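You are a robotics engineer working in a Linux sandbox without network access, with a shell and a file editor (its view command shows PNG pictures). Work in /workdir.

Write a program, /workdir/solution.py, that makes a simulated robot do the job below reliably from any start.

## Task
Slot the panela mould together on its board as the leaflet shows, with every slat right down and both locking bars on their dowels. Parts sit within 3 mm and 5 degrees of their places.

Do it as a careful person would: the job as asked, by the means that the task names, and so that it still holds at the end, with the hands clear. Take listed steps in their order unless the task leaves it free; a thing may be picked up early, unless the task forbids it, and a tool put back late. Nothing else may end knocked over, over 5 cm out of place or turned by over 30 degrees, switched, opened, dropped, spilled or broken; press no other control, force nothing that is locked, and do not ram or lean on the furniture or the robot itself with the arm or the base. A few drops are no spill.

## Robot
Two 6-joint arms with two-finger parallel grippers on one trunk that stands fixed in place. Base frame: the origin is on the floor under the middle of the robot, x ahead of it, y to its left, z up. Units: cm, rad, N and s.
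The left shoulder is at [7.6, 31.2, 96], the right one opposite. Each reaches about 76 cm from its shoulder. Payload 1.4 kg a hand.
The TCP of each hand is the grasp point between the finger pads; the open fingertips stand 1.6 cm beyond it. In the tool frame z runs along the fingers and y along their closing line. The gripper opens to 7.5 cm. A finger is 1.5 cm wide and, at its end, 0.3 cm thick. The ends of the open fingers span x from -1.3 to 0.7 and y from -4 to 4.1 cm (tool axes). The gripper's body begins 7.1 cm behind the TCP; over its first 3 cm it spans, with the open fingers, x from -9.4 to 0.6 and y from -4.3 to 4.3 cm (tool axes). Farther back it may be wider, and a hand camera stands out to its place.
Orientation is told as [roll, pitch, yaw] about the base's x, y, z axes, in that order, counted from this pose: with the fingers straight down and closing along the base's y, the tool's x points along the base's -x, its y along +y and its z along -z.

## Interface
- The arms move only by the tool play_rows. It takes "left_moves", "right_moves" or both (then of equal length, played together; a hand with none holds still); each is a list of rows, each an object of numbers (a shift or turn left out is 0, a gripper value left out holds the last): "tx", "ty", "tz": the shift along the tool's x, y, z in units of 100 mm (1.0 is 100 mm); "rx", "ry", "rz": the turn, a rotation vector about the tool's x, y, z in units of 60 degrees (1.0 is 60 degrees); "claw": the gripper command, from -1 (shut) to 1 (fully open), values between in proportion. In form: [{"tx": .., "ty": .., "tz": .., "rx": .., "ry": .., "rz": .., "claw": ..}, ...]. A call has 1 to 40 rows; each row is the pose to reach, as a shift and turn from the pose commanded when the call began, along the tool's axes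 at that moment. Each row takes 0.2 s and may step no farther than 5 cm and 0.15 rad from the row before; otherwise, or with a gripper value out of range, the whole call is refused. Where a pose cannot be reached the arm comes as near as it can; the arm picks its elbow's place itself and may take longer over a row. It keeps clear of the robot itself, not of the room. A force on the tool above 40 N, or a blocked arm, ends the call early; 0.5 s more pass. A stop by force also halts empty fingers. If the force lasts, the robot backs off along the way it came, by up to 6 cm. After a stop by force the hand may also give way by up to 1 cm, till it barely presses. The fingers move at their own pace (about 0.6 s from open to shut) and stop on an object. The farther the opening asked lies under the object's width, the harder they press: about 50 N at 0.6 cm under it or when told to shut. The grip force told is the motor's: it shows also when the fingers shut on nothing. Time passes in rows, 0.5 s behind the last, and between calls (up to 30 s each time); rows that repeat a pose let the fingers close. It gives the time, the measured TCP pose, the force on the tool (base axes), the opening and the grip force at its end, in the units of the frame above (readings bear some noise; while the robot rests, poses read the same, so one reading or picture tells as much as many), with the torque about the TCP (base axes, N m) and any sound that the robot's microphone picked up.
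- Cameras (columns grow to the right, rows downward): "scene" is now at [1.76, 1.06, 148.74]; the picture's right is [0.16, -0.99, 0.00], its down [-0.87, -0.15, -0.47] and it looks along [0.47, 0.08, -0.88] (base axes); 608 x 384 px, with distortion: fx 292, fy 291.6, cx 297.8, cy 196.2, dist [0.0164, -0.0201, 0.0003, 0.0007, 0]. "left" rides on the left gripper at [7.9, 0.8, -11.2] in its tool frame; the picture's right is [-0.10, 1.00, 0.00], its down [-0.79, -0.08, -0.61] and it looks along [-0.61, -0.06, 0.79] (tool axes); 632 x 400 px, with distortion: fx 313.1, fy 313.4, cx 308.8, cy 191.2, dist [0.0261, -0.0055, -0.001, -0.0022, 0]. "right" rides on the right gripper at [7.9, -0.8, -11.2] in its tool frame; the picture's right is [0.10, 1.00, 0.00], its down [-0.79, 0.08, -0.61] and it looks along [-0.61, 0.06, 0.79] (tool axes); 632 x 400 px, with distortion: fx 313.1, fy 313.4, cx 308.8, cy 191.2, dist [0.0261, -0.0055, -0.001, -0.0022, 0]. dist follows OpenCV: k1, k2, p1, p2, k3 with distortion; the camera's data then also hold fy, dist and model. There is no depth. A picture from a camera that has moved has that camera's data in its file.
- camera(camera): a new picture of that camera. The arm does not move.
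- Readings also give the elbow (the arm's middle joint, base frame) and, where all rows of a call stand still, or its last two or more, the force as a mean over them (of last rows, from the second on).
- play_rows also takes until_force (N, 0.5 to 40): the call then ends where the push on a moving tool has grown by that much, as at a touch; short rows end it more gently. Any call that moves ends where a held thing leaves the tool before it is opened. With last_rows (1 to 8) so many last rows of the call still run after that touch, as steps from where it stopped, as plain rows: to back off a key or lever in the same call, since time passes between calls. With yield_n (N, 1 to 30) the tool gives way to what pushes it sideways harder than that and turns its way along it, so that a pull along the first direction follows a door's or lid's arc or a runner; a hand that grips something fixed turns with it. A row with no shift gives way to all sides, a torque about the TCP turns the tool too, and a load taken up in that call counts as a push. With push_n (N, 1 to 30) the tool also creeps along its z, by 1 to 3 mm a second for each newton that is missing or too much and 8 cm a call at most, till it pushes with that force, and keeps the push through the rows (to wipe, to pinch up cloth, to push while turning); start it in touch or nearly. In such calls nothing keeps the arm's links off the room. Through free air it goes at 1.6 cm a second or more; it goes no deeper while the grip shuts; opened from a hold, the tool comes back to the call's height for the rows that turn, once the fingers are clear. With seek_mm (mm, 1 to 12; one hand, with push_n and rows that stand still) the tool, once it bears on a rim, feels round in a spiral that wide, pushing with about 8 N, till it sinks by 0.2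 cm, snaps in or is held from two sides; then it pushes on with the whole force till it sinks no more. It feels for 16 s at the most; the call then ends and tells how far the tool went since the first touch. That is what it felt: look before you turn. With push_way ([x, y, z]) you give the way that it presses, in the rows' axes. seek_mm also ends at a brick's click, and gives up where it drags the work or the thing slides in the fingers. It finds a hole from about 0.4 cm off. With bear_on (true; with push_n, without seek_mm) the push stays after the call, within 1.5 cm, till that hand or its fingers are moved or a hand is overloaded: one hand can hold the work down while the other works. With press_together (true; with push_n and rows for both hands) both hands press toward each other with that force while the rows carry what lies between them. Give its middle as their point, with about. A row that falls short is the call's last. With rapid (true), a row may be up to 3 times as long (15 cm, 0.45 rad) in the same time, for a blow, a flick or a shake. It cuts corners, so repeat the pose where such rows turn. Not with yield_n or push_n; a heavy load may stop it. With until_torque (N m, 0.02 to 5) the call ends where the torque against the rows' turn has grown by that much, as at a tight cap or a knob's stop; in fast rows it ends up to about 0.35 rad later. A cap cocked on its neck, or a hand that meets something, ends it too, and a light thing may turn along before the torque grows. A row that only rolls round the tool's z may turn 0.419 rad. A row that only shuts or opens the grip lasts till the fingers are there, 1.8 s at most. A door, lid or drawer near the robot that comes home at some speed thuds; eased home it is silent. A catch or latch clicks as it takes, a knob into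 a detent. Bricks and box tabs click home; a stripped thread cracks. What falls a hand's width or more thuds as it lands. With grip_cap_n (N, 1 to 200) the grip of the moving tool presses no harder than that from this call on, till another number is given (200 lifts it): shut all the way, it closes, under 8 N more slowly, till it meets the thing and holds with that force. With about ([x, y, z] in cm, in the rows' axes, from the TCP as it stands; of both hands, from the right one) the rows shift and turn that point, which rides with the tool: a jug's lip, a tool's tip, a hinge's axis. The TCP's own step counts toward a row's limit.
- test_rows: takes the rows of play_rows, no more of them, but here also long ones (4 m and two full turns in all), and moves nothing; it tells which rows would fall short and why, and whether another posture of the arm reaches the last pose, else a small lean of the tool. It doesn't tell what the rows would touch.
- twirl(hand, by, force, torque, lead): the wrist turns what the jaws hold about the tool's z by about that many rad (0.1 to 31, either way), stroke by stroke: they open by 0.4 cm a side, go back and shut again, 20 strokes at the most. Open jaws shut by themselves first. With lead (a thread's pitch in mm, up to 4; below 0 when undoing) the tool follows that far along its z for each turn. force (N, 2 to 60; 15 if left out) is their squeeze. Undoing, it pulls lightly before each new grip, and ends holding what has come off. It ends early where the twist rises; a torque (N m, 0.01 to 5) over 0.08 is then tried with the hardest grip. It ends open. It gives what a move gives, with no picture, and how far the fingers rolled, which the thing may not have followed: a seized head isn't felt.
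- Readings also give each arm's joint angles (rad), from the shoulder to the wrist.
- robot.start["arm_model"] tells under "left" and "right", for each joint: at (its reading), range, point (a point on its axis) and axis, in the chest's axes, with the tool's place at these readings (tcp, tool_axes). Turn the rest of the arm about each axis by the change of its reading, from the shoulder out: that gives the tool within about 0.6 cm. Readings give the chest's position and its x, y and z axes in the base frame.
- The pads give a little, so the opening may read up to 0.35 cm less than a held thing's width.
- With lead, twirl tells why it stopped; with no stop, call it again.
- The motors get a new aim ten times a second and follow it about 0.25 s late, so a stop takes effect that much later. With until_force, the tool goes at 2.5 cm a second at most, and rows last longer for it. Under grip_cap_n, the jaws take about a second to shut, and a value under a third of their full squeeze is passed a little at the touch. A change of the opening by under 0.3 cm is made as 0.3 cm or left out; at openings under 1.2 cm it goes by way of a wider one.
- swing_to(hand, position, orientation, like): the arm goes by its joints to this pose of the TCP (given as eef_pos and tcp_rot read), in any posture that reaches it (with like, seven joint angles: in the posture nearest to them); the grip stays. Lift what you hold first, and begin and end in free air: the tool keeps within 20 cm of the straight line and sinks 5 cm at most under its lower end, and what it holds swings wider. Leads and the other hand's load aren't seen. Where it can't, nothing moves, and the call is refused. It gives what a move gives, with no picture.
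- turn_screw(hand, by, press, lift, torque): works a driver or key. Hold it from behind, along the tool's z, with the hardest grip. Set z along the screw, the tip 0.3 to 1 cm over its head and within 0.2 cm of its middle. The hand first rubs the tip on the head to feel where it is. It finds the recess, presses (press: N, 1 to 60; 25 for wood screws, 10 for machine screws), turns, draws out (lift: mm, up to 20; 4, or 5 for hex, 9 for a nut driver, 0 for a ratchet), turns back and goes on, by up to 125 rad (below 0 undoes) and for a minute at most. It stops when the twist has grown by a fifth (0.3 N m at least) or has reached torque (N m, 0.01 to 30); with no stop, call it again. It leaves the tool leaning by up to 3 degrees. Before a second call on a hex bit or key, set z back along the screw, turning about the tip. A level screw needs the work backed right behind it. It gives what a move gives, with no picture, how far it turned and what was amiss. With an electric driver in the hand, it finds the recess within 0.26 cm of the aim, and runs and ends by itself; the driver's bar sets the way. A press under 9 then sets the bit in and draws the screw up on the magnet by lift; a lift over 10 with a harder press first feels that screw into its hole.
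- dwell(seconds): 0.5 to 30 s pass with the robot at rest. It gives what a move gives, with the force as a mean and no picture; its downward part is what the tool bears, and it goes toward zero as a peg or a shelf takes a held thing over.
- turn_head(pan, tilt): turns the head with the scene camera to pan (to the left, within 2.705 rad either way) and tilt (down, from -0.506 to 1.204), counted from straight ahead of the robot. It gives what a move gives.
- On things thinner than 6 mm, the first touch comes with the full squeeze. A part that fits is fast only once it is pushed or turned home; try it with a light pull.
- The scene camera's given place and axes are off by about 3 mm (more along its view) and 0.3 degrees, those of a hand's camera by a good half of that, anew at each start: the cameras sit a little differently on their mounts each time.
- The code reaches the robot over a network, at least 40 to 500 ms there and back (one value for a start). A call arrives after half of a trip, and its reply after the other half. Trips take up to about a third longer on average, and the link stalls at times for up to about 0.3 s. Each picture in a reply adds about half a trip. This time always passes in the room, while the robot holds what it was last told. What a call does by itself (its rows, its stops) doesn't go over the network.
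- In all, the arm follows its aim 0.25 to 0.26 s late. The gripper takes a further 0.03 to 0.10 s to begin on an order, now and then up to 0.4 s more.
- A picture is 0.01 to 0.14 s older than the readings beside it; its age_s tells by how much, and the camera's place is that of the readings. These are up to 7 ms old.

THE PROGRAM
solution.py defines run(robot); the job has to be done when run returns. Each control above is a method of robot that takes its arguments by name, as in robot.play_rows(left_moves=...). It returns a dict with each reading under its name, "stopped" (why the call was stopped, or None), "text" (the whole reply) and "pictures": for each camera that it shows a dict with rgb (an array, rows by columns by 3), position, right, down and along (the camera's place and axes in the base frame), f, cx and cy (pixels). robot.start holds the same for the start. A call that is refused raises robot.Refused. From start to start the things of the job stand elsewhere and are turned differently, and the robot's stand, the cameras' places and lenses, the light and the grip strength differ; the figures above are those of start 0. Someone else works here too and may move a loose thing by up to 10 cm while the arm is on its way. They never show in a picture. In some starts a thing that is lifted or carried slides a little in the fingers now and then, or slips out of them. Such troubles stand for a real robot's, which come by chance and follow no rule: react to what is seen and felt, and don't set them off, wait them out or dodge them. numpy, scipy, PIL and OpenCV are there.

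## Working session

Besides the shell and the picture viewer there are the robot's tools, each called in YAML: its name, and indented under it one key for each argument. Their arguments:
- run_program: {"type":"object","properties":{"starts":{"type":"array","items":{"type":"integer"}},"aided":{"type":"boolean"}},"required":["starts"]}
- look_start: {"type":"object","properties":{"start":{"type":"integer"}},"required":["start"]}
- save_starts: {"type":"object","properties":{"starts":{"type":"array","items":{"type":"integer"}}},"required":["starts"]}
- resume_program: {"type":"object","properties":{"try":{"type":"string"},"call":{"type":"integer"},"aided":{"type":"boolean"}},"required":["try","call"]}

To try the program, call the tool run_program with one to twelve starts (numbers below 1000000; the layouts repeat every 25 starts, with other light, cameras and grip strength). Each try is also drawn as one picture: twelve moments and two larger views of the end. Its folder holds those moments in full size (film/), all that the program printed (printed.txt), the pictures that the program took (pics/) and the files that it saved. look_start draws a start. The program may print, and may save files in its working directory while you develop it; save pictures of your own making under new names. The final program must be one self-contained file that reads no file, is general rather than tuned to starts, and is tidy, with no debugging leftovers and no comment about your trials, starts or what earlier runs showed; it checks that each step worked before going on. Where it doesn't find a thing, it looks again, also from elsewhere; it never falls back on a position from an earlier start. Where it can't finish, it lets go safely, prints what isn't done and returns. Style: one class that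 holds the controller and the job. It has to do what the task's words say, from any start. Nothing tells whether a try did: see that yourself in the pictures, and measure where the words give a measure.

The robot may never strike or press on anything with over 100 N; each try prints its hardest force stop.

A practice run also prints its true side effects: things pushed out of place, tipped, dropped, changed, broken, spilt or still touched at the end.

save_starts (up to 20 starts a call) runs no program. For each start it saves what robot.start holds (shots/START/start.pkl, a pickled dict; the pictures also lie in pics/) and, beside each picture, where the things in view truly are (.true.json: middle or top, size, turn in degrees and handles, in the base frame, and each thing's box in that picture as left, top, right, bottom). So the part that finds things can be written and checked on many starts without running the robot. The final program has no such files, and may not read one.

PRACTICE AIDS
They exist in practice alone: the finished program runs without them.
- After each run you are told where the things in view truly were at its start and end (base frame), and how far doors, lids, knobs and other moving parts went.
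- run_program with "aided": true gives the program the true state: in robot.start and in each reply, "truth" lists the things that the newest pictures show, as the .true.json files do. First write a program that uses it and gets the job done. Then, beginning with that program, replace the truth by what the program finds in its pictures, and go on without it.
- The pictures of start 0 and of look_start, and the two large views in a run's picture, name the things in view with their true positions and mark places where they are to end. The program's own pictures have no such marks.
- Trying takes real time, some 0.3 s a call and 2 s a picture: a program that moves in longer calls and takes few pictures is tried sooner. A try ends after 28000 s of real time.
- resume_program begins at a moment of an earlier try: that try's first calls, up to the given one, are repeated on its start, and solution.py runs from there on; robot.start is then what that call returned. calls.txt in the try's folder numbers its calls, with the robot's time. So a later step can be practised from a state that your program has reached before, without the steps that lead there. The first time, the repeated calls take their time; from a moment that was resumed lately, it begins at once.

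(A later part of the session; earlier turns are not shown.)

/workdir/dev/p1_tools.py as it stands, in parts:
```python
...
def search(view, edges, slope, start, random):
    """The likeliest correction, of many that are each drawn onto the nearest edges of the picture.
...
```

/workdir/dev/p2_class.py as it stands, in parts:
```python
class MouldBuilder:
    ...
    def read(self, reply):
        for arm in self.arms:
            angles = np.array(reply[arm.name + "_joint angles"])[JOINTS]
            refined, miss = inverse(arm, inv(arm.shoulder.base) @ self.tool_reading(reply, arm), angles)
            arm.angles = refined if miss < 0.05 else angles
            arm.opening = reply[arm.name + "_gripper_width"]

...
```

run_program:
  starts: [20,21,108,213]

```text
start 20: the program ran to its end; ended at 690 s after 445 calls; force stops 0; side effects: none; picture: runs/013_start20/film.png
truly, at the start (base frame, cm): mould board middle [52.3, 7.0, 78.4], turned -87.0 degrees; long slat middle [57.0, 39.1, 77.3], turned 0.0 degrees; long slat middle [56.9, 34.6, 77.3], turned 0.0 degrees; long slat middle [56.9, 30.1, 77.3], turned 0.0 degrees; cross slat middle [54.3, -15.9, 77.3], turned -11.0 degrees; cross slat middle [53.5, -20.3, 77.3], turned -11.0 degrees; cross slat middle [52.7, -24.7, 77.3], turned -11.0 degrees; cross slat middle [51.8, -29.2, 77.3], turned -11.0 degrees; cross slat middle [51.0, -33.6, 77.3], turned -11.0 degrees; locking bar middle [57.0, 48.1, 76.8], turned 0.0 degrees; locking bar middle [57.0, 43.6, 76.8], turned 0.0 degrees; cross slat rack middle [52.7, -24.7, 75.4], turned -101.0 degrees; long slat rack middle [57.0, 39.1, 75.4], turned -90.0 degrees
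truly, at the end (base frame, cm): mould board middle [52.3, 7.0, 78.4], turned -87.0 degrees; long slat middle [58.5, 7.4, 78.3], turned -87.0 degrees; long slat middle [52.3, 7.0, 78.3], turned -87.0 degrees; long slat middle [46.1, 6.7, 78.3], turned 93.0 degrees; cross slat middle [51.8, 17.8, 78.3], turned 3.0 degrees; cross slat middle [52.0, 12.5, 78.3], turned 3.0 degrees; cross slat middle [52.3, 7.1, 78.3], turned 3.0 degrees; cross slat middle [52.6, 1.6, 78.3], turned 3.0 degrees; cross slat middle [52.8, -3.7, 78.3], turned 3.0 degrees; locking bar middle [51.7, 20.1, 81.0], turned 3.0 degrees; locking bar middle [53.0, -6.0, 81.0], turned 3.0 degrees; long slat rack middle [57.0, 39.1, 75.4], turned -90.0 degrees; cross slat rack middle [52.7, -24.7, 75.4], turned -101.0 degrees

start 21: the program ran to its end; ended at 1012 s after 550 calls; force stops 0; side effects: none; picture: runs/013_start21/film.png
truly, at the start (base frame, cm): mould board middle [56.9, 8.5, 78.4], turned -91.0 degrees; long slat middle [51.6, 39.0, 77.3], turned 1.0 degrees; long slat middle [51.6, 34.5, 77.3], turned 1.0 degrees; long slat middle [51.7, 30.0, 77.3], turned 1.0 degrees; cross slat middle [49.7, -15.1, 77.3], turned 14.0 degrees; cross slat middle [50.8, -19.4, 77.3], turned 14.0 degrees; cross slat middle [51.9, -23.8, 77.3], turned 14.0 degrees; cross slat middle [53.1, -28.1, 77.3], turned 14.0 degrees; cross slat middle [54.2, -32.5, 77.3], turned 14.0 degrees; locking bar middle [51.4, 48.0, 76.8], turned 1.0 degrees; locking bar middle [51.5, 43.5, 76.8], turned 1.0 degrees; long slat rack middle [51.6, 39.0, 75.4], turned -89.0 degrees; cross slat rack middle [51.9, -23.8, 75.4], turned -76.0 degrees
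truly, at the end (base frame, cm): mould board middle [57.0, 8.5, 78.4], turned -91.0 degrees; long slat middle [63.2, 8.5, 78.3], turned -90.0 degrees; long slat middle [56.9, 8.6, 78.3], turned -90.0 degrees; long slat middle [50.7, 8.7, 78.3], turned 90.0 degrees; cross slat middle [57.1, 19.4, 78.3], turned -1.0 degrees; cross slat middle [57.0, 14.0, 78.3], turned -1.0 degrees; cross slat middle [56.9, 8.6, 78.3], turned -1.0 degrees; cross slat middle [56.9, 3.2, 78.3], turned 0.0 degrees; cross slat middle [56.9, -2.2, 78.3], turned 0.0 degrees; locking bar middle [57.1, 21.6, 81.0], turned -1.0 degrees; locking bar middle [56.9, -4.6, 81.0], turned 0.0 degrees; long slat rack middle [51.6, 39.0, 75.4], turned -89.0 degrees; cross slat rack middle [51.9, -23.8, 75.4], turned -76.0 degrees

start 108: the program ran to its end; ended at 730 s after 443 calls; force stops 0; side effects: none; picture: runs/013_start108/film.png
truly, at the start (base frame, cm): mould board middle [51.9, 2.1, 78.4], turned -92.0 degrees; long slat middle [58.1, 35.6, 77.3], turned 5.0 degrees; long slat middle [58.6, 31.2, 77.3], turned 5.0 degrees; long slat middle [59.0, 26.7, 77.3], turned 5.0 degrees; cross slat middle [53.9, -17.8, 77.3], turned 1.0 degrees; cross slat middle [54.0, -22.3, 77.3], turned 1.0 degrees; cross slat middle [54.0, -26.8, 77.3], turned 1.0 degrees; cross slat middle [54.1, -31.3, 77.3], turned 1.0 degrees; cross slat middle [54.1, -35.8, 77.3], turned 1.0 degrees; locking bar middle [57.3, 44.6, 76.8], turned 5.0 degrees; locking bar middle [57.7, 40.1, 76.8], turned 5.0 degrees; cross slat rack middle [54.0, -26.8, 75.4], turned -89.0 degrees; long slat rack middle [58.1, 35.6, 75.4], turned -85.0 degrees
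truly, at the end (base frame, cm): mould board middle [51.9, 2.1, 78.4], turned -92.0 degrees; long slat middle [58.1, 1.9, 78.3], turned -92.0 degrees; long slat middle [51.8, 2.1, 78.3], turned 88.0 degrees; long slat middle [45.6, 2.4, 78.3], turned 88.0 degrees; cross slat middle [52.3, 12.9, 78.3], turned -2.0 degrees; cross slat middle [52.1, 7.5, 78.3], turned -2.0 degrees; cross slat middle [51.8, 2.1, 78.3], turned -2.0 degrees; cross slat middle [51.6, -3.2, 78.3], turned -2.0 degrees; cross slat middle [51.5, -8.6, 78.3], turned -2.0 degrees; locking bar middle [52.4, 15.2, 81.0], turned -2.0 degrees; locking bar middle [51.4, -11.0, 81.0], turned -2.0 degrees; cross slat rack middle [54.0, -26.8, 75.4], turned -89.0 degrees; long slat rack middle [58.1, 35.6, 75.4], turned -85.0 degrees

start 213: the program ran to its end; ended at 801 s after 565 calls; force stops 0; side effects: none; picture: runs/013_start213/film.png
truly, at the start (base frame, cm): mould board middle [55.8, 7.6, 78.4], turned -90.0 degrees; long slat middle [52.5, 37.1, 77.3], turned -3.0 degrees; long slat middle [52.3, 32.6, 77.3], turned -3.0 degrees; long slat middle [52.1, 28.1, 77.3], turned -3.0 degrees; cross slat middle [58.0, -16.1, 77.3], turned -20.0 degrees; cross slat middle [56.4, -20.3, 77.3], turned -20.0 degrees; cross slat middle [54.9, -24.5, 77.3], turned -20.0 degrees; cross slat middle [53.3, -28.7, 77.3], turned -20.0 degrees; cross slat middle [51.8, -33.0, 77.3], turned -20.0 degrees; locking bar middle [52.9, 46.1, 76.8], turned -3.0 degrees; locking bar middle [52.7, 41.6, 76.8], turned -3.0 degrees; long slat rack middle [52.5, 37.1, 75.4], turned -93.0 degrees; cross slat rack middle [54.9, -24.5, 75.4], turned -110.0 degrees
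truly, at the end (base frame, cm): mould board middle [55.8, 7.6, 78.4], turned -90.0 degrees; long slat middle [62.0, 7.6, 78.3], turned -90.0 degrees; long slat middle [55.8, 7.6, 78.3], turned -90.0 degrees; long slat middle [49.6, 7.6, 78.3], turned -90.0 degrees; cross slat middle [55.8, 18.4, 78.3], turned 0.0 degrees; cross slat middle [55.8, 13.0, 78.3], turned 0.0 degrees; cross slat middle [55.8, 7.6, 78.3], turned 0.0 degrees; cross slat middle [55.8, 2.2, 78.3], turned 0.0 degrees; cross slat middle [55.7, -3.1, 78.3], turned 0.0 degrees; locking bar middle [55.8, 20.7, 81.0], turned 0.0 degrees; locking bar middle [55.8, -5.5, 81.0], turned 0.0 degrees; long slat rack middle [52.5, 37.1, 75.4], turned -93.0 degrees; cross slat rack middle [54.9, -24.5, 75.4], turned -110.0 degrees
Setback: a cross slat slipped out of the fingers
```

```bash
cd /workdir/runs; ls 013_start21 013_start21/film; cat 013_start*/printed.txt; head -5 013_start21/calls.txt; python3 - <<'E'
import re
L=open('/workdir/runs/013_start21/calls.txt').read().split('\n')
T=[(float(m[1]),l) for l in L if (m:=re.search(r'([\d.]+) s',l))]
for (a,_),(b,l) in zip(T,T[1:]):
    if b-a>11: print(round(b-a),l[:120])
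E
```

```text
013_start21:
calls.txt
film
film.png
pics
printed.txt
solution.py

013_start21/film:
00_0s.png
01_43s.png
02_78s.png
03_114s.png
04_169s.png
05_238s.png
06_302s.png
07_425s.png
08_588s.png
09_734s.png
10_867s.png
11_1012s.png
Setback: a cross slat slipped out of the fingers
1 1.0 s swing_to
2 5.6 s play_rows
3 6.8 s swing_to
4 8.3 s play_rows
5 9.9 s turn_head
13 176 302.2 s play_rows
12 347 624.9 s play_rows
```

View /workdir/runs/013_start21/film.png

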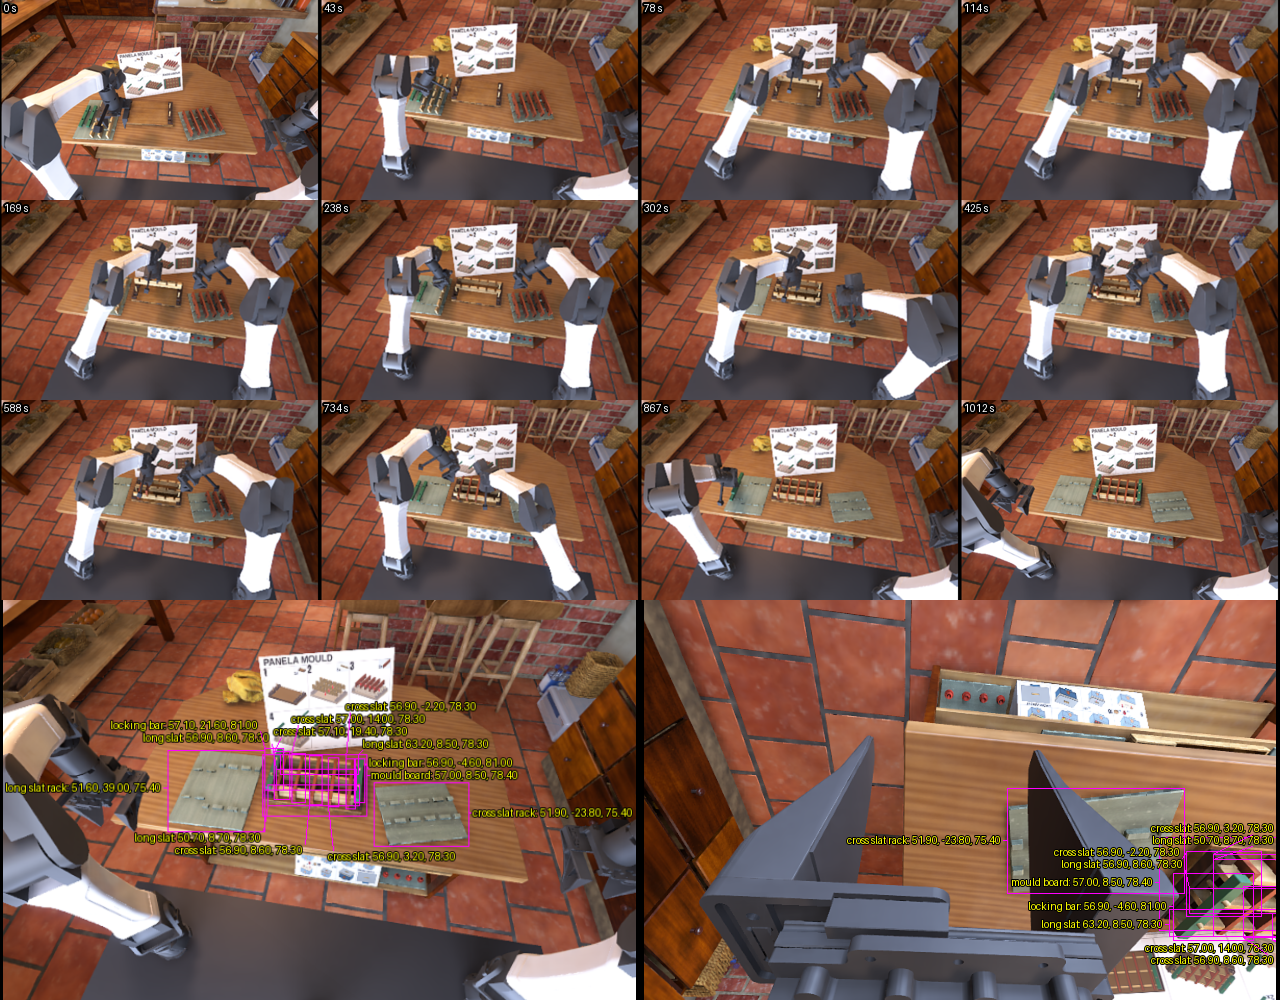

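run_program:
  starts: [22,23,24,1011,2502,7731,40414,90017]

```text
start 22: the program ran to its end; ended at 1205 s after 678 calls; force stops 0; side effects: none; picture: runs/014_start22/film.png
truly, at the start (base frame, cm): mould board middle [58.1, 7.4, 78.4], turned -91.0 degrees; long slat middle [52.7, 40.7, 77.3], turned 5.0 degrees; long slat middle [53.0, 36.2, 77.3], turned 5.0 degrees; long slat middle [53.4, 31.7, 77.3], turned 5.0 degrees; cross slat middle [49.8, -17.4, 77.3], turned 16.0 degrees; cross slat middle [51.0, -21.7, 77.3], turned 16.0 degrees; cross slat middle [52.2, -26.0, 77.3], turned 16.0 degrees; cross slat middle [53.5, -30.4, 77.3], turned 16.0 degrees; cross slat middle [54.7, -34.7, 77.3], turned 16.0 degrees; locking bar middle [51.9, 49.6, 76.8], turned 5.0 degrees; locking bar middle [52.3, 45.2, 76.8], turned 5.0 degrees; cross slat rack middle [52.2, -26.0, 75.4], turned -74.0 degrees; long slat rack middle [52.7, 40.7, 75.4], turned -85.0 degrees
truly, at the end (base frame, cm): mould board middle [58.3, 7.7, 78.4], turned -91.0 degrees; long slat middle [64.5, 7.6, 78.3], turned -91.0 degrees; long slat middle [58.3, 7.7, 78.3], turned -91.0 degrees; long slat middle [52.1, 7.9, 78.3], turned -91.0 degrees; cross slat middle [58.5, 18.5, 78.3], turned -1.0 degrees; cross slat middle [58.4, 13.1, 78.3], turned -1.0 degrees; cross slat middle [58.3, 7.7, 78.3], turned -1.0 degrees; cross slat middle [58.3, 2.4, 78.3], turned -1.0 degrees; cross slat middle [58.1, -3.1, 78.3], turned -1.0 degrees; locking bar middle [58.5, 20.8, 81.0], turned -1.0 degrees; locking bar middle [58.0, -5.4, 81.0], turned -1.0 degrees; long slat rack middle [52.7, 40.7, 75.4], turned -85.0 degrees; cross slat rack middle [52.2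, -26.0, 75.4], turned -74.0 degrees
Setback: a long slat slipped out of the fingers
Setback: something is in the way of a cross slat

start 23: the program ran to its end; ended at 775 s after 509 calls; force stops 0; side effects: none; picture: runs/014_start23/film.png
truly, at the start (base frame, cm): mould board middle [54.5, 7.6, 78.4], turned -92.0 degrees; long slat middle [54.6, 39.8, 77.3], turned 15.0 degrees; long slat middle [55.8, 35.5, 77.3], turned 15.0 degrees; long slat middle [57.0, 31.2, 77.3], turned 15.0 degrees; cross slat middle [55.6, -15.6, 77.3], turned -12.0 degrees; cross slat middle [54.7, -20.0, 77.3], turned -12.0 degrees; cross slat middle [53.8, -24.4, 77.3], turned -12.0 degrees; cross slat middle [52.9, -28.8, 77.3], turned -12.0 degrees; cross slat middle [52.0, -33.2, 77.3], turned -12.0 degrees; locking bar middle [52.2, 48.5, 76.8], turned 15.0 degrees; locking bar middle [53.4, 44.2, 76.8], turned 15.0 degrees; cross slat rack middle [53.8, -24.4, 75.4], turned -102.0 degrees; long slat rack middle [54.6, 39.8, 75.4], turned -75.0 degrees
truly, at the end (base frame, cm): mould board middle [54.5, 7.6, 78.4], turned -92.0 degrees; long slat middle [60.7, 7.4, 78.3], turned -92.0 degrees; long slat middle [54.5, 7.5, 78.3], turned -92.0 degrees; long slat middle [48.3, 7.7, 78.3], turned 88.0 degrees; cross slat middle [54.9, 18.3, 78.3], turned -2.0 degrees; cross slat middle [54.7, 13.0, 78.3], turned -2.0 degrees; cross slat middle [54.5, 7.6, 78.3], turned -2.0 degrees; cross slat middle [54.3, 2.2, 78.3], turned -2.0 degrees; cross slat middle [54.1, -3.2, 78.3], turned -2.0 degrees; locking bar middle [55.0, 20.6, 81.0], turned -2.0 degrees; locking bar middle [54.0, -5.6, 81.0], turned -1.0 degrees; long slat rack middle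 [54.6, 39.8, 75.4], turned -75.0 degrees; cross slat rack middle [53.8, -24.4, 75.4], turned -102.0 degrees

start 24: the program ran to its end; ended at 830 s after 512 calls; force stops 0; side effects: none; picture: runs/014_start24/film.png
truly, at the start (base frame, cm): mould board middle [58.7, 8.8, 78.4], turned -94.0 degrees; long slat middle [53.1, 39.4, 77.3], turned -5.0 degrees; long slat middle [52.8, 34.9, 77.3], turned -5.0 degrees; long slat middle [52.4, 30.4, 77.3], turned -5.0 degrees; cross slat middle [52.7, -14.9, 77.3], turned 16.0 degrees; cross slat middle [54.0, -19.2, 77.3], turned 16.0 degrees; cross slat middle [55.2, -23.5, 77.3], turned 16.0 degrees; cross slat middle [56.5, -27.8, 77.3], turned 16.0 degrees; cross slat middle [57.8, -32.2, 77.3], turned 16.0 degrees; locking bar middle [53.9, 48.3, 76.8], turned -5.0 degrees; locking bar middle [53.5, 43.9, 76.8], turned -5.0 degrees; long slat rack middle [53.1, 39.4, 75.4], turned -95.0 degrees; cross slat rack middle [55.2, -23.5, 75.4], turned -74.0 degrees
truly, at the end (base frame, cm): mould board middle [58.7, 8.9, 78.4], turned -94.0 degrees; long slat middle [64.8, 8.5, 78.3], turned -94.0 degrees; long slat middle [58.7, 8.9, 78.3], turned -94.0 degrees; long slat middle [52.5, 9.4, 78.3], turned -94.0 degrees; cross slat middle [59.5, 19.7, 78.3], turned -4.0 degrees; cross slat middle [59.1, 14.3, 78.3], turned -4.0 degrees; cross slat middle [58.7, 8.9, 78.3], turned -4.0 degrees; cross slat middle [58.3, 3.5, 78.3], turned -4.0 degrees; cross slat middle [57.9, -1.8, 78.3], turned -4.0 degrees; locking bar middle [59.7, 21.9, 81.0], turned -4.0 degrees; locking bar middle [57.8, -4.2, 81.0], turned -4.0 degrees; long slat rack middle [53.1, 39.4, 75.4], turned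 -95.0 degrees; cross slat rack middle [55.3, -23.7, 75.4], turned -73.0 degrees

start 1011: the program ran to its end; ended at 826 s after 487 calls; force stops 0; side effects: none; picture: runs/014_start1011/film.png
truly, at the start (base frame, cm): mould board middle [58.9, 7.1, 78.4], turned -86.0 degrees; long slat middle [52.7, 41.9, 77.3], turned -5.0 degrees; long slat middle [52.4, 37.4, 77.3], turned -5.0 degrees; long slat middle [52.0, 32.9, 77.3], turned -5.0 degrees; cross slat middle [49.0, -15.0, 77.3], turned 6.0 degrees; cross slat middle [49.5, -19.5, 77.3], turned 6.0 degrees; cross slat middle [50.0, -23.9, 77.3], turned 6.0 degrees; cross slat middle [50.5, -28.4, 77.3], turned 6.0 degrees; cross slat middle [51.0, -32.9, 77.3], turned 6.0 degrees; locking bar middle [53.4, 50.8, 76.8], turned -5.0 degrees; locking bar middle [53.1, 46.3, 76.8], turned -5.0 degrees; long slat rack middle [52.7, 41.9, 75.4], turned -95.0 degrees; cross slat rack middle [50.0, -23.9, 75.4], turned -84.0 degrees
truly, at the end (base frame, cm): mould board middle [58.9, 7.1, 78.4], turned -86.0 degrees; long slat middle [65.0, 7.5, 78.3], turned -86.0 degrees; long slat middle [58.8, 7.2, 78.3], turned -86.0 degrees; long slat middle [52.7, 6.8, 78.3], turned -86.0 degrees; cross slat middle [58.1, 17.9, 78.3], turned 3.0 degrees; cross slat middle [58.5, 12.6, 78.3], turned 4.0 degrees; cross slat middle [58.8, 7.2, 78.3], turned 4.0 degrees; cross slat middle [59.2, 1.8, 78.3], turned 4.0 degrees; cross slat middle [59.5, -3.6, 78.3], turned 4.0 degrees; locking bar middle [58.1, 20.2, 81.0], turned 3.0 degrees; locking bar middle [59.7, -6.0, 81.0], turned 4.0 degrees; long slat rack middle [52.7, 41.9, 75.4], turned -95.0 degrees; cross slat rack middle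 [50.0, -23.9, 75.4], turned -84.0 degrees
Setback: a cross slat slipped out of the fingers

start 2502: the program ran to its end; ended at 656 s after 438 calls; force stops 0; side effects: none; picture: runs/014_start2502/film.png
truly, at the start (base frame, cm): mould board middle [53.0, 8.3, 78.4], turned -90.0 degrees; long slat middle [52.5, 38.9, 77.3], turned 5.0 degrees; long slat middle [52.8, 34.4, 77.3], turned 5.0 degrees; long slat middle [53.2, 29.9, 77.3], turned 5.0 degrees; cross slat middle [52.8, -14.3, 77.3], turned -4.0 degrees; cross slat middle [52.5, -18.8, 77.3], turned -4.0 degrees; cross slat middle [52.1, -23.3, 77.3], turned -4.0 degrees; cross slat middle [51.8, -27.8, 77.3], turned -4.0 degrees; cross slat middle [51.4, -32.3, 77.3], turned -4.0 degrees; locking bar middle [51.7, 47.8, 76.8], turned 5.0 degrees; locking bar middle [52.1, 43.3, 76.8], turned 5.0 degrees; long slat rack middle [52.5, 38.9, 75.4], turned -85.0 degrees; cross slat rack middle [52.1, -23.3, 75.4], turned -94.0 degrees
truly, at the end (base frame, cm): mould board middle [53.0, 8.3, 78.4], turned -90.0 degrees; long slat middle [59.2, 8.4, 78.3], turned -89.0 degrees; long slat middle [53.0, 8.3, 78.3], turned -90.0 degrees; long slat middle [46.8, 8.2, 78.3], turned -90.0 degrees; cross slat middle [52.9, 19.1, 78.3], turned 0.0 degrees; cross slat middle [53.0, 13.7, 78.3], turned 0.0 degrees; cross slat middle [53.0, 8.3, 78.3], turned 0.0 degrees; cross slat middle [53.1, 2.9, 78.3], turned 0.0 degrees; cross slat middle [53.1, -2.4, 78.3], turned 1.0 degrees; locking bar middle [53.0, 21.4, 81.0], turned 0.0 degrees; locking bar middle [53.1, -4.9, 81.0], turned 1.0 degrees; long slat rack middle [52.5, 38.9, 75.4], turned -85.0 degrees; cross slat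 rack middle [52.1, -23.2, 75.4], turned -94.0 degrees

start 7731: the program ran to its end; ended at 820 s after 468 calls; force stops 0; side effects: none; picture: runs/014_start7731/film.png
truly, at the start (base frame, cm): mould board middle [56.9, 9.2, 78.4], turned -88.0 degrees; long slat middle [52.5, 40.4, 77.3], turned 3.0 degrees; long slat middle [52.8, 35.9, 77.3], turned 3.0 degrees; long slat middle [53.1, 31.4, 77.3], turned 3.0 degrees; cross slat middle [51.1, -14.3, 77.3], turned -9.0 degrees; cross slat middle [50.4, -18.8, 77.3], turned -9.0 degrees; cross slat middle [49.7, -23.2, 77.3], turned -9.0 degrees; cross slat middle [48.9, -27.6, 77.3], turned -9.0 degrees; cross slat middle [48.2, -32.1, 77.3], turned -9.0 degrees; locking bar middle [52.0, 49.4, 76.8], turned 3.0 degrees; locking bar middle [52.2, 44.9, 76.8], turned 3.0 degrees; cross slat rack middle [49.7, -23.2, 75.4], turned -99.0 degrees; long slat rack middle [52.5, 40.4, 75.4], turned -87.0 degrees
truly, at the end (base frame, cm): mould board middle [57.0, 9.1, 78.4], turned -88.0 degrees; long slat middle [63.2, 9.4, 78.3], turned -88.0 degrees; long slat middle [57.0, 9.1, 78.3], turned -88.0 degrees; long slat middle [50.8, 8.9, 78.3], turned -88.0 degrees; cross slat middle [56.5, 19.9, 78.3], turned 3.0 degrees; cross slat middle [56.8, 14.5, 78.3], turned 2.0 degrees; cross slat middle [57.0, 9.1, 78.3], turned 2.0 degrees; cross slat middle [57.2, 3.7, 78.3], turned 2.0 degrees; cross slat middle [57.4, -1.7, 78.3], turned 3.0 degrees; locking bar middle [56.5, 22.2, 81.0], turned 2.0 degrees; locking bar middle [57.6, -4.0, 81.0], turned 3.0 degrees; long slat rack middle [52.5, 40.4, 75.4], turned -87.0 degrees; cross slat rack middle [49.7, -23.2, 75.4], turned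 -99.0 degrees

start 40414: the program ran to its end; ended at 731 s after 478 calls; force stops 0; side effects: none; picture: runs/014_start40414/film.png
truly, at the start (base frame, cm): mould board middle [56.1, 8.3, 78.4], turned -85.0 degrees; long slat middle [57.5, 41.9, 77.3], turned -4.0 degrees; long slat middle [57.2, 37.4, 77.3], turned -4.0 degrees; long slat middle [56.8, 32.9, 77.3], turned -4.0 degrees; cross slat middle [52.1, -14.4, 77.3], turned 13.0 degrees; cross slat middle [53.1, -18.8, 77.3], turned 13.0 degrees; cross slat middle [54.1, -23.2, 77.3], turned 13.0 degrees; cross slat middle [55.1, -27.6, 77.3], turned 13.0 degrees; cross slat middle [56.1, -32.0, 77.3], turned 13.0 degrees; locking bar middle [58.1, 50.9, 76.8], turned -4.0 degrees; locking bar middle [57.8, 46.4, 76.8], turned -4.0 degrees; long slat rack middle [57.5, 41.9, 75.4], turned -94.0 degrees; cross slat rack middle [54.1, -23.2, 75.4], turned -77.0 degrees
truly, at the end (base frame, cm): mould board middle [56.1, 8.3, 78.4], turned -85.0 degrees; long slat middle [62.2, 8.9, 78.3], turned -85.0 degrees; long slat middle [56.0, 8.4, 78.3], turned -85.0 degrees; long slat middle [49.8, 7.8, 78.3], turned -85.0 degrees; cross slat middle [55.0, 19.1, 78.3], turned 5.0 degrees; cross slat middle [55.5, 13.7, 78.3], turned 5.0 degrees; cross slat middle [56.1, 8.3, 78.3], turned 5.0 degrees; cross slat middle [56.6, 3.0, 78.3], turned 5.0 degrees; cross slat middle [57.0, -2.4, 78.3], turned 5.0 degrees; locking bar middle [54.9, 21.3, 81.0], turned 5.0 degrees; locking bar middle [57.3, -4.8, 81.0], turned 5.0 degrees; long slat rack middle [57.5, 41.9, 75.4], turned -94.0 degrees; cross slat rack middle [54.1, -23.2, 75.4], turned -77.0 degrees

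start 90017: the program ran to its end; ended at 822 s after 579 calls; force stops 0; side effects: none; picture: runs/014_start90017/film.png
truly, at the start (base frame, cm): mould board middle [57.2, 7.1, 78.4], turned -92.0 degrees; long slat middle [52.9, 36.8, 77.3], turned -1.0 degrees; long slat middle [52.8, 32.3, 77.3], turned -1.0 degrees; long slat middle [52.7, 27.8, 77.3], turned -1.0 degrees; cross slat middle [57.9, -15.8, 77.3], turned -11.0 degrees; cross slat middle [57.1, -20.2, 77.3], turned -11.0 degrees; cross slat middle [56.3, -24.6, 77.3], turned -11.0 degrees; cross slat middle [55.5, -29.1, 77.3], turned -11.0 degrees; cross slat middle [54.6, -33.5, 77.3], turned -11.0 degrees; locking bar middle [53.2, 45.8, 76.8], turned -1.0 degrees; locking bar middle [53.1, 41.3, 76.8], turned -1.0 degrees; long slat rack middle [52.9, 36.8, 75.4], turned -91.0 degrees; cross slat rack middle [56.3, -24.6, 75.4], turned -101.0 degrees
truly, at the end (base frame, cm): mould board middle [57.2, 7.1, 78.4], turned -92.0 degrees; long slat middle [63.3, 7.0, 78.3], turned -92.0 degrees; long slat middle [57.2, 7.1, 78.3], turned -92.0 degrees; long slat middle [50.9, 7.3, 78.3], turned -92.0 degrees; cross slat middle [57.5, 17.9, 78.3], turned -2.0 degrees; cross slat middle [57.4, 12.5, 78.3], turned -2.0 degrees; cross slat middle [57.1, 7.1, 78.3], turned -2.0 degrees; cross slat middle [57.0, 1.7, 78.3], turned -2.0 degrees; cross slat middle [56.8, -3.7, 78.3], turned -2.0 degrees; locking bar middle [57.6, 20.1, 81.0], turned -2.0 degrees; locking bar middle [56.7, -6.0, 81.0], turned -1.0 degrees; long slat rack middle [52.9, 36.8, 75.4], turned -91.0 degrees; cross slat rack middle [56.3, -24.6, 75.4], turned -101.0 degrees
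Setback: a cross slat slipped out of the fingers
```

```bash
cd /workdir/runs; python3 - <<'E'
import numpy as np
# board x y yaw | 3 long | 5 cross | 2 bars, each x y z yaw, as reported at the end
R={20:"52.3 7.0 -87|58.5 7.4 78.3 -87,52.3 7.0 78.3 -87,46.1 6.7 78.3 93,51.8 17.8 78.3 3,52.0 12.5 78.3 3,52.3 7.1 78.3 3,52.6 1.6 78.3 3,52.8 -3.7 78.3 3,51.7 20.1 81 3,53.0 -6.0 81 3",
21:"57.0 8.5 -91|63.2 8.5 78.3 -90,56.9 8.6 78.3 -90,50.7 8.7 78.3 90,57.1 19.4 78.3 -1,57.0 14.0 78.3 -1,56.9 8.6 78.3 -1,56.9 3.2 78.3 0,56.9 -2.2 78.3 0,57.1 21.6 81 -1,56.9 -4.6 81 0",
108:"51.9 2.1 -92|58.1 1.9 78.3 -92,51.8 2.1 78.3 88,45.6 2.4 78.3 88,52.3 12.9 78.3 -2,52.1 7.5 78.3 -2,51.8 2.1 78.3 -2,51.6 -3.2 78.3 -2,51.5 -8.6 78.3 -2,52.4 15.2 81 -2,51.4 -11.0 81 -2",
213:"55.8 7.6 -90|62.0 7.6 78.3 -90,55.8 7.6 78.3 -90,49.6 7.6 78.3 -90,55.8 18.4 78.3 0,55.8 13.0 78.3 0,55.8 7.6 78.3 0,55.8 2.2 78.3 0,55.7 -3.1 78.3 0,55.8 20.7 81 0,55.8 -5.5 81 0",
22:"58.3 7.7 -91|64.5 7.6 78.3 -91,58.3 7.7 78.3 -91,52.1 7.9 78.3 -91,58.5 18.5 78.3 -1,58.4 13.1 78.3 -1,58.3 7.7 78.3 -1,58.3 2.4 78.3 -1,58.1 -3.1 78.3 -1,58.5 20.8 81 -1,58.0 -5.4 81 -1",
23:"54.5 7.6 -92|60.7 7.4 78.3 -92,54.5 7.5 78.3 -92,48.3 7.7 78.3 88,54.9 18.3 78.3 -2,54.7 13.0 78.3 -2,54.5 7.6 78.3 -2,54.3 2.2 78.3 -2,54.1 -3.2 78.3 -2,55.0 20.6 81 -2,54.0 -5.6 81 -1",
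24:"58.7 8.9 -94|64.8 8.5 78.3 -94,58.7 8.9 78.3 -94,52.5 9.4 78.3 -94,59.5 19.7 78.3 -4,59.1 14.3 78.3 -4,58.7 8.9 78.3 -4,58.3 3.5 78.3 -4,57.9 -1.8 78.3 -4,59.7 21.9 81 -4,57.8 -4.2 81 -4",
1011:"58.9 7.1 -86|65.0 7.5 78.3 -86,58.8 7.2 78.3 -86,52.7 6.8 78.3 -86,58.1 17.9 78.3 3,58.5 12.6 78.3 4,58.8 7.2 78.3 4,59.2 1.8 78.3 4,59.5 -3.6 78.3 4,58.1 20.2 81 3,59.7 -6.0 81 4",
2502:"53.0 8.3 -90|59.2 8.4 78.3 -89,53.0 8.3 78.3 -90,46.8 8.2 78.3 -90,52.9 19.1 78.3 0,53.0 13.7 78.3 0,53.0 8.3 78.3 0,53.1 2.9 78.3 0,53.1 -2.4 78.3 1,53.0 21.4 81 0,53.1 -4.9 81 1",
7731:"57.0 9.1 -88|63.2 9.4 78.3 -88,57.0 9.1 78.3 -88,50.8 8.9 78.3 -88,56.5 19.9 78.3 3,56.8 14.5 78.3 2,57.0 9.1 78.3 2,57.2 3.7 78.3 2,57.4 -1.7 78.3 3,56.5 22.2 81 2,57.6 -4.0 81 3",
40414:"56.1 8.3 -85|62.2 8.9 78.3 -85,56.0 8.4 78.3 -85,49.8 7.8 78.3 -85,55.0 19.1 78.3 5,55.5 13.7 78.3 5,56.1 8.3 78.3 5,56.6 3.0 78.3 5,57.0 -2.4 78.3 5,54.9 21.3 81 5,57.3 -4.8 81 5",
90017:"57.2 7.1 -92|63.3 7.0 78.3 -92,57.2 7.1 78.3 -92,50.9 7.3 78.3 -92,57.5 17.9 78.3 -2,57.4 12.5 78.3 -2,57.1 7.1 78.3 -2,57.0 1.7 78.3 -2,56.8 -3.7 78.3 -2,57.6 20.1 81 -2,56.7 -6.0 81 -1"}
G=np.array([(0,6.2,78.3),(0,0,78.3),(0,-6.2,78.3)]+[(k*5.4,0,78.3) for k in range(-2,3)]+[(-13.1,0,81),(13.1,0,81)])
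for k,v in R.items():
    b,p=v.split('|'); b=np.array(b.split(),float); p=np.array([q.split() for q in p.split(',')],float); a=np.radians(b[2])
    loc=np.c_[(p[:,:2]-b[:2])@np.array([[np.cos(a),-np.sin(a)],[np.sin(a),np.cos(a)]]),p[:,2]]
    yaw=(p[:,3]-b[2]-np.r_[[0]*3,[90]*7]+90)%180-90
    print(k,'worst mm',round(10*np.linalg.norm(loc-G,axis=1).max(),1),'deg',np.abs(yaw).max())
E
ls 014_start22/pics | wc -l; grep -n "turn_head\|swing" 014_start22/calls.txt; ls 014_start22/pics | grep scene; for d in 013_* 014_*; do cmp $d/solution.py ../solution.py; done
```

```text
20 worst mm 1.1 deg 0.0
21 worst mm 1.4 deg 1.0
108 worst mm 1.5 deg 0.0
213 worst mm 1.4 deg 0.0
22 worst mm 1.4 deg 0.0
23 worst mm 1.2 deg 1.0
24 worst mm 1.1 deg 0.0
1011 worst mm 1.7 deg 1.0
2502 worst mm 1.4 deg 1.0
7731 worst mm 1.4 deg 1.0
40414 worst mm 1.6 deg 0.0
90017 worst mm 1.5 deg 1.0
314
1:1 0.9 s swing_to
3:3 7.8 s turn_head
5:5 17.3 s swing_to
113:113 199.8 s swing_to
116:116 214.7 s turn_head
419:419 775.2 s turn_head
648:648 1137.7 s swing_to
000_scene.json
000_scene.png
005_scene.json
005_scene.png
142_scene.json
142_scene.png
466_scene.json
466_scene.png
```

```bash
cd /workdir/runs/014_start22; sed -n 385,432p calls.txt | tr '\n' ';'; echo; python3 - <<'E'
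import glob,cv2,numpy as np,os
F=sorted(glob.glob('pics/*.png')); i=[k for k,f in enumerate(F) if '466_scene' in f][0]
sel=F[i-7:i+2]; print(sel)
ims=[]
for f in sel:
    im=cv2.resize(cv2.imread(f),(632,400)); cv2.putText(im,os.path.basename(f),(5,18),0,0.6,(0,255,255),2); ims.append(im)
cv2.imwrite('/workdir/pics/o.png',np.vstack([np.hstack(ims[k:k+3]) for k in(0,3,6)]))
E
```

```text
385 709.2 s play_rows;386 715.0 s play_rows;387 722.0 s play_rows;388 723.6 s play_rows;389 728.5 s play_rows;390 728.9 s camera;391 730.0 s camera;392 732.3 s play_rows;393 733.4 s play_rows;394 734.5 s play_rows;395 735.6 s play_rows;396 736.7 s play_rows;397 737.8 s play_rows;398 739.0 s play_rows;399 741.4 s play_rows;400 742.6 s play_rows;401 743.9 s play_rows;402 745.0 s play_rows;403 746.1 s play_rows;404 747.3 s play_rows;405 748.4 s play_rows;406 748.9 s camera;407 750.1 s camera;408 752.0 s play_rows;409 753.1 s play_rows;410 754.2 s play_rows;411 755.3 s play_rows;412 756.4 s play_rows;413 757.5 s play_rows;414 758.6 s play_rows;415 759.7 s play_rows;416 764.8 s play_rows;417 767.5 s play_rows;418 773.9 s play_rows;419 775.2 s turn_head;420 775.6 s camera;421 788.8 s play_rows;422 790.3 s play_rows;423 795.2 s play_rows;424 795.6 s camera;425 796.7 s camera;426 798.8 s play_rows;427 799.9 s play_rows;428 801.0 s play_rows;429 802.3 s play_rows;430 804.0 s play_rows;431 805.2 s play_rows;432 806.3 s play_rows;
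['pics/413_right.png', 'pics/415_right.png', 'pics/417_right.png', 'pics/435_right.png', 'pics/436_left.png', 'pics/451_right.png', 'pics/452_left.png', 'pics/466_scene.png', 'pics/470_right.png']
```

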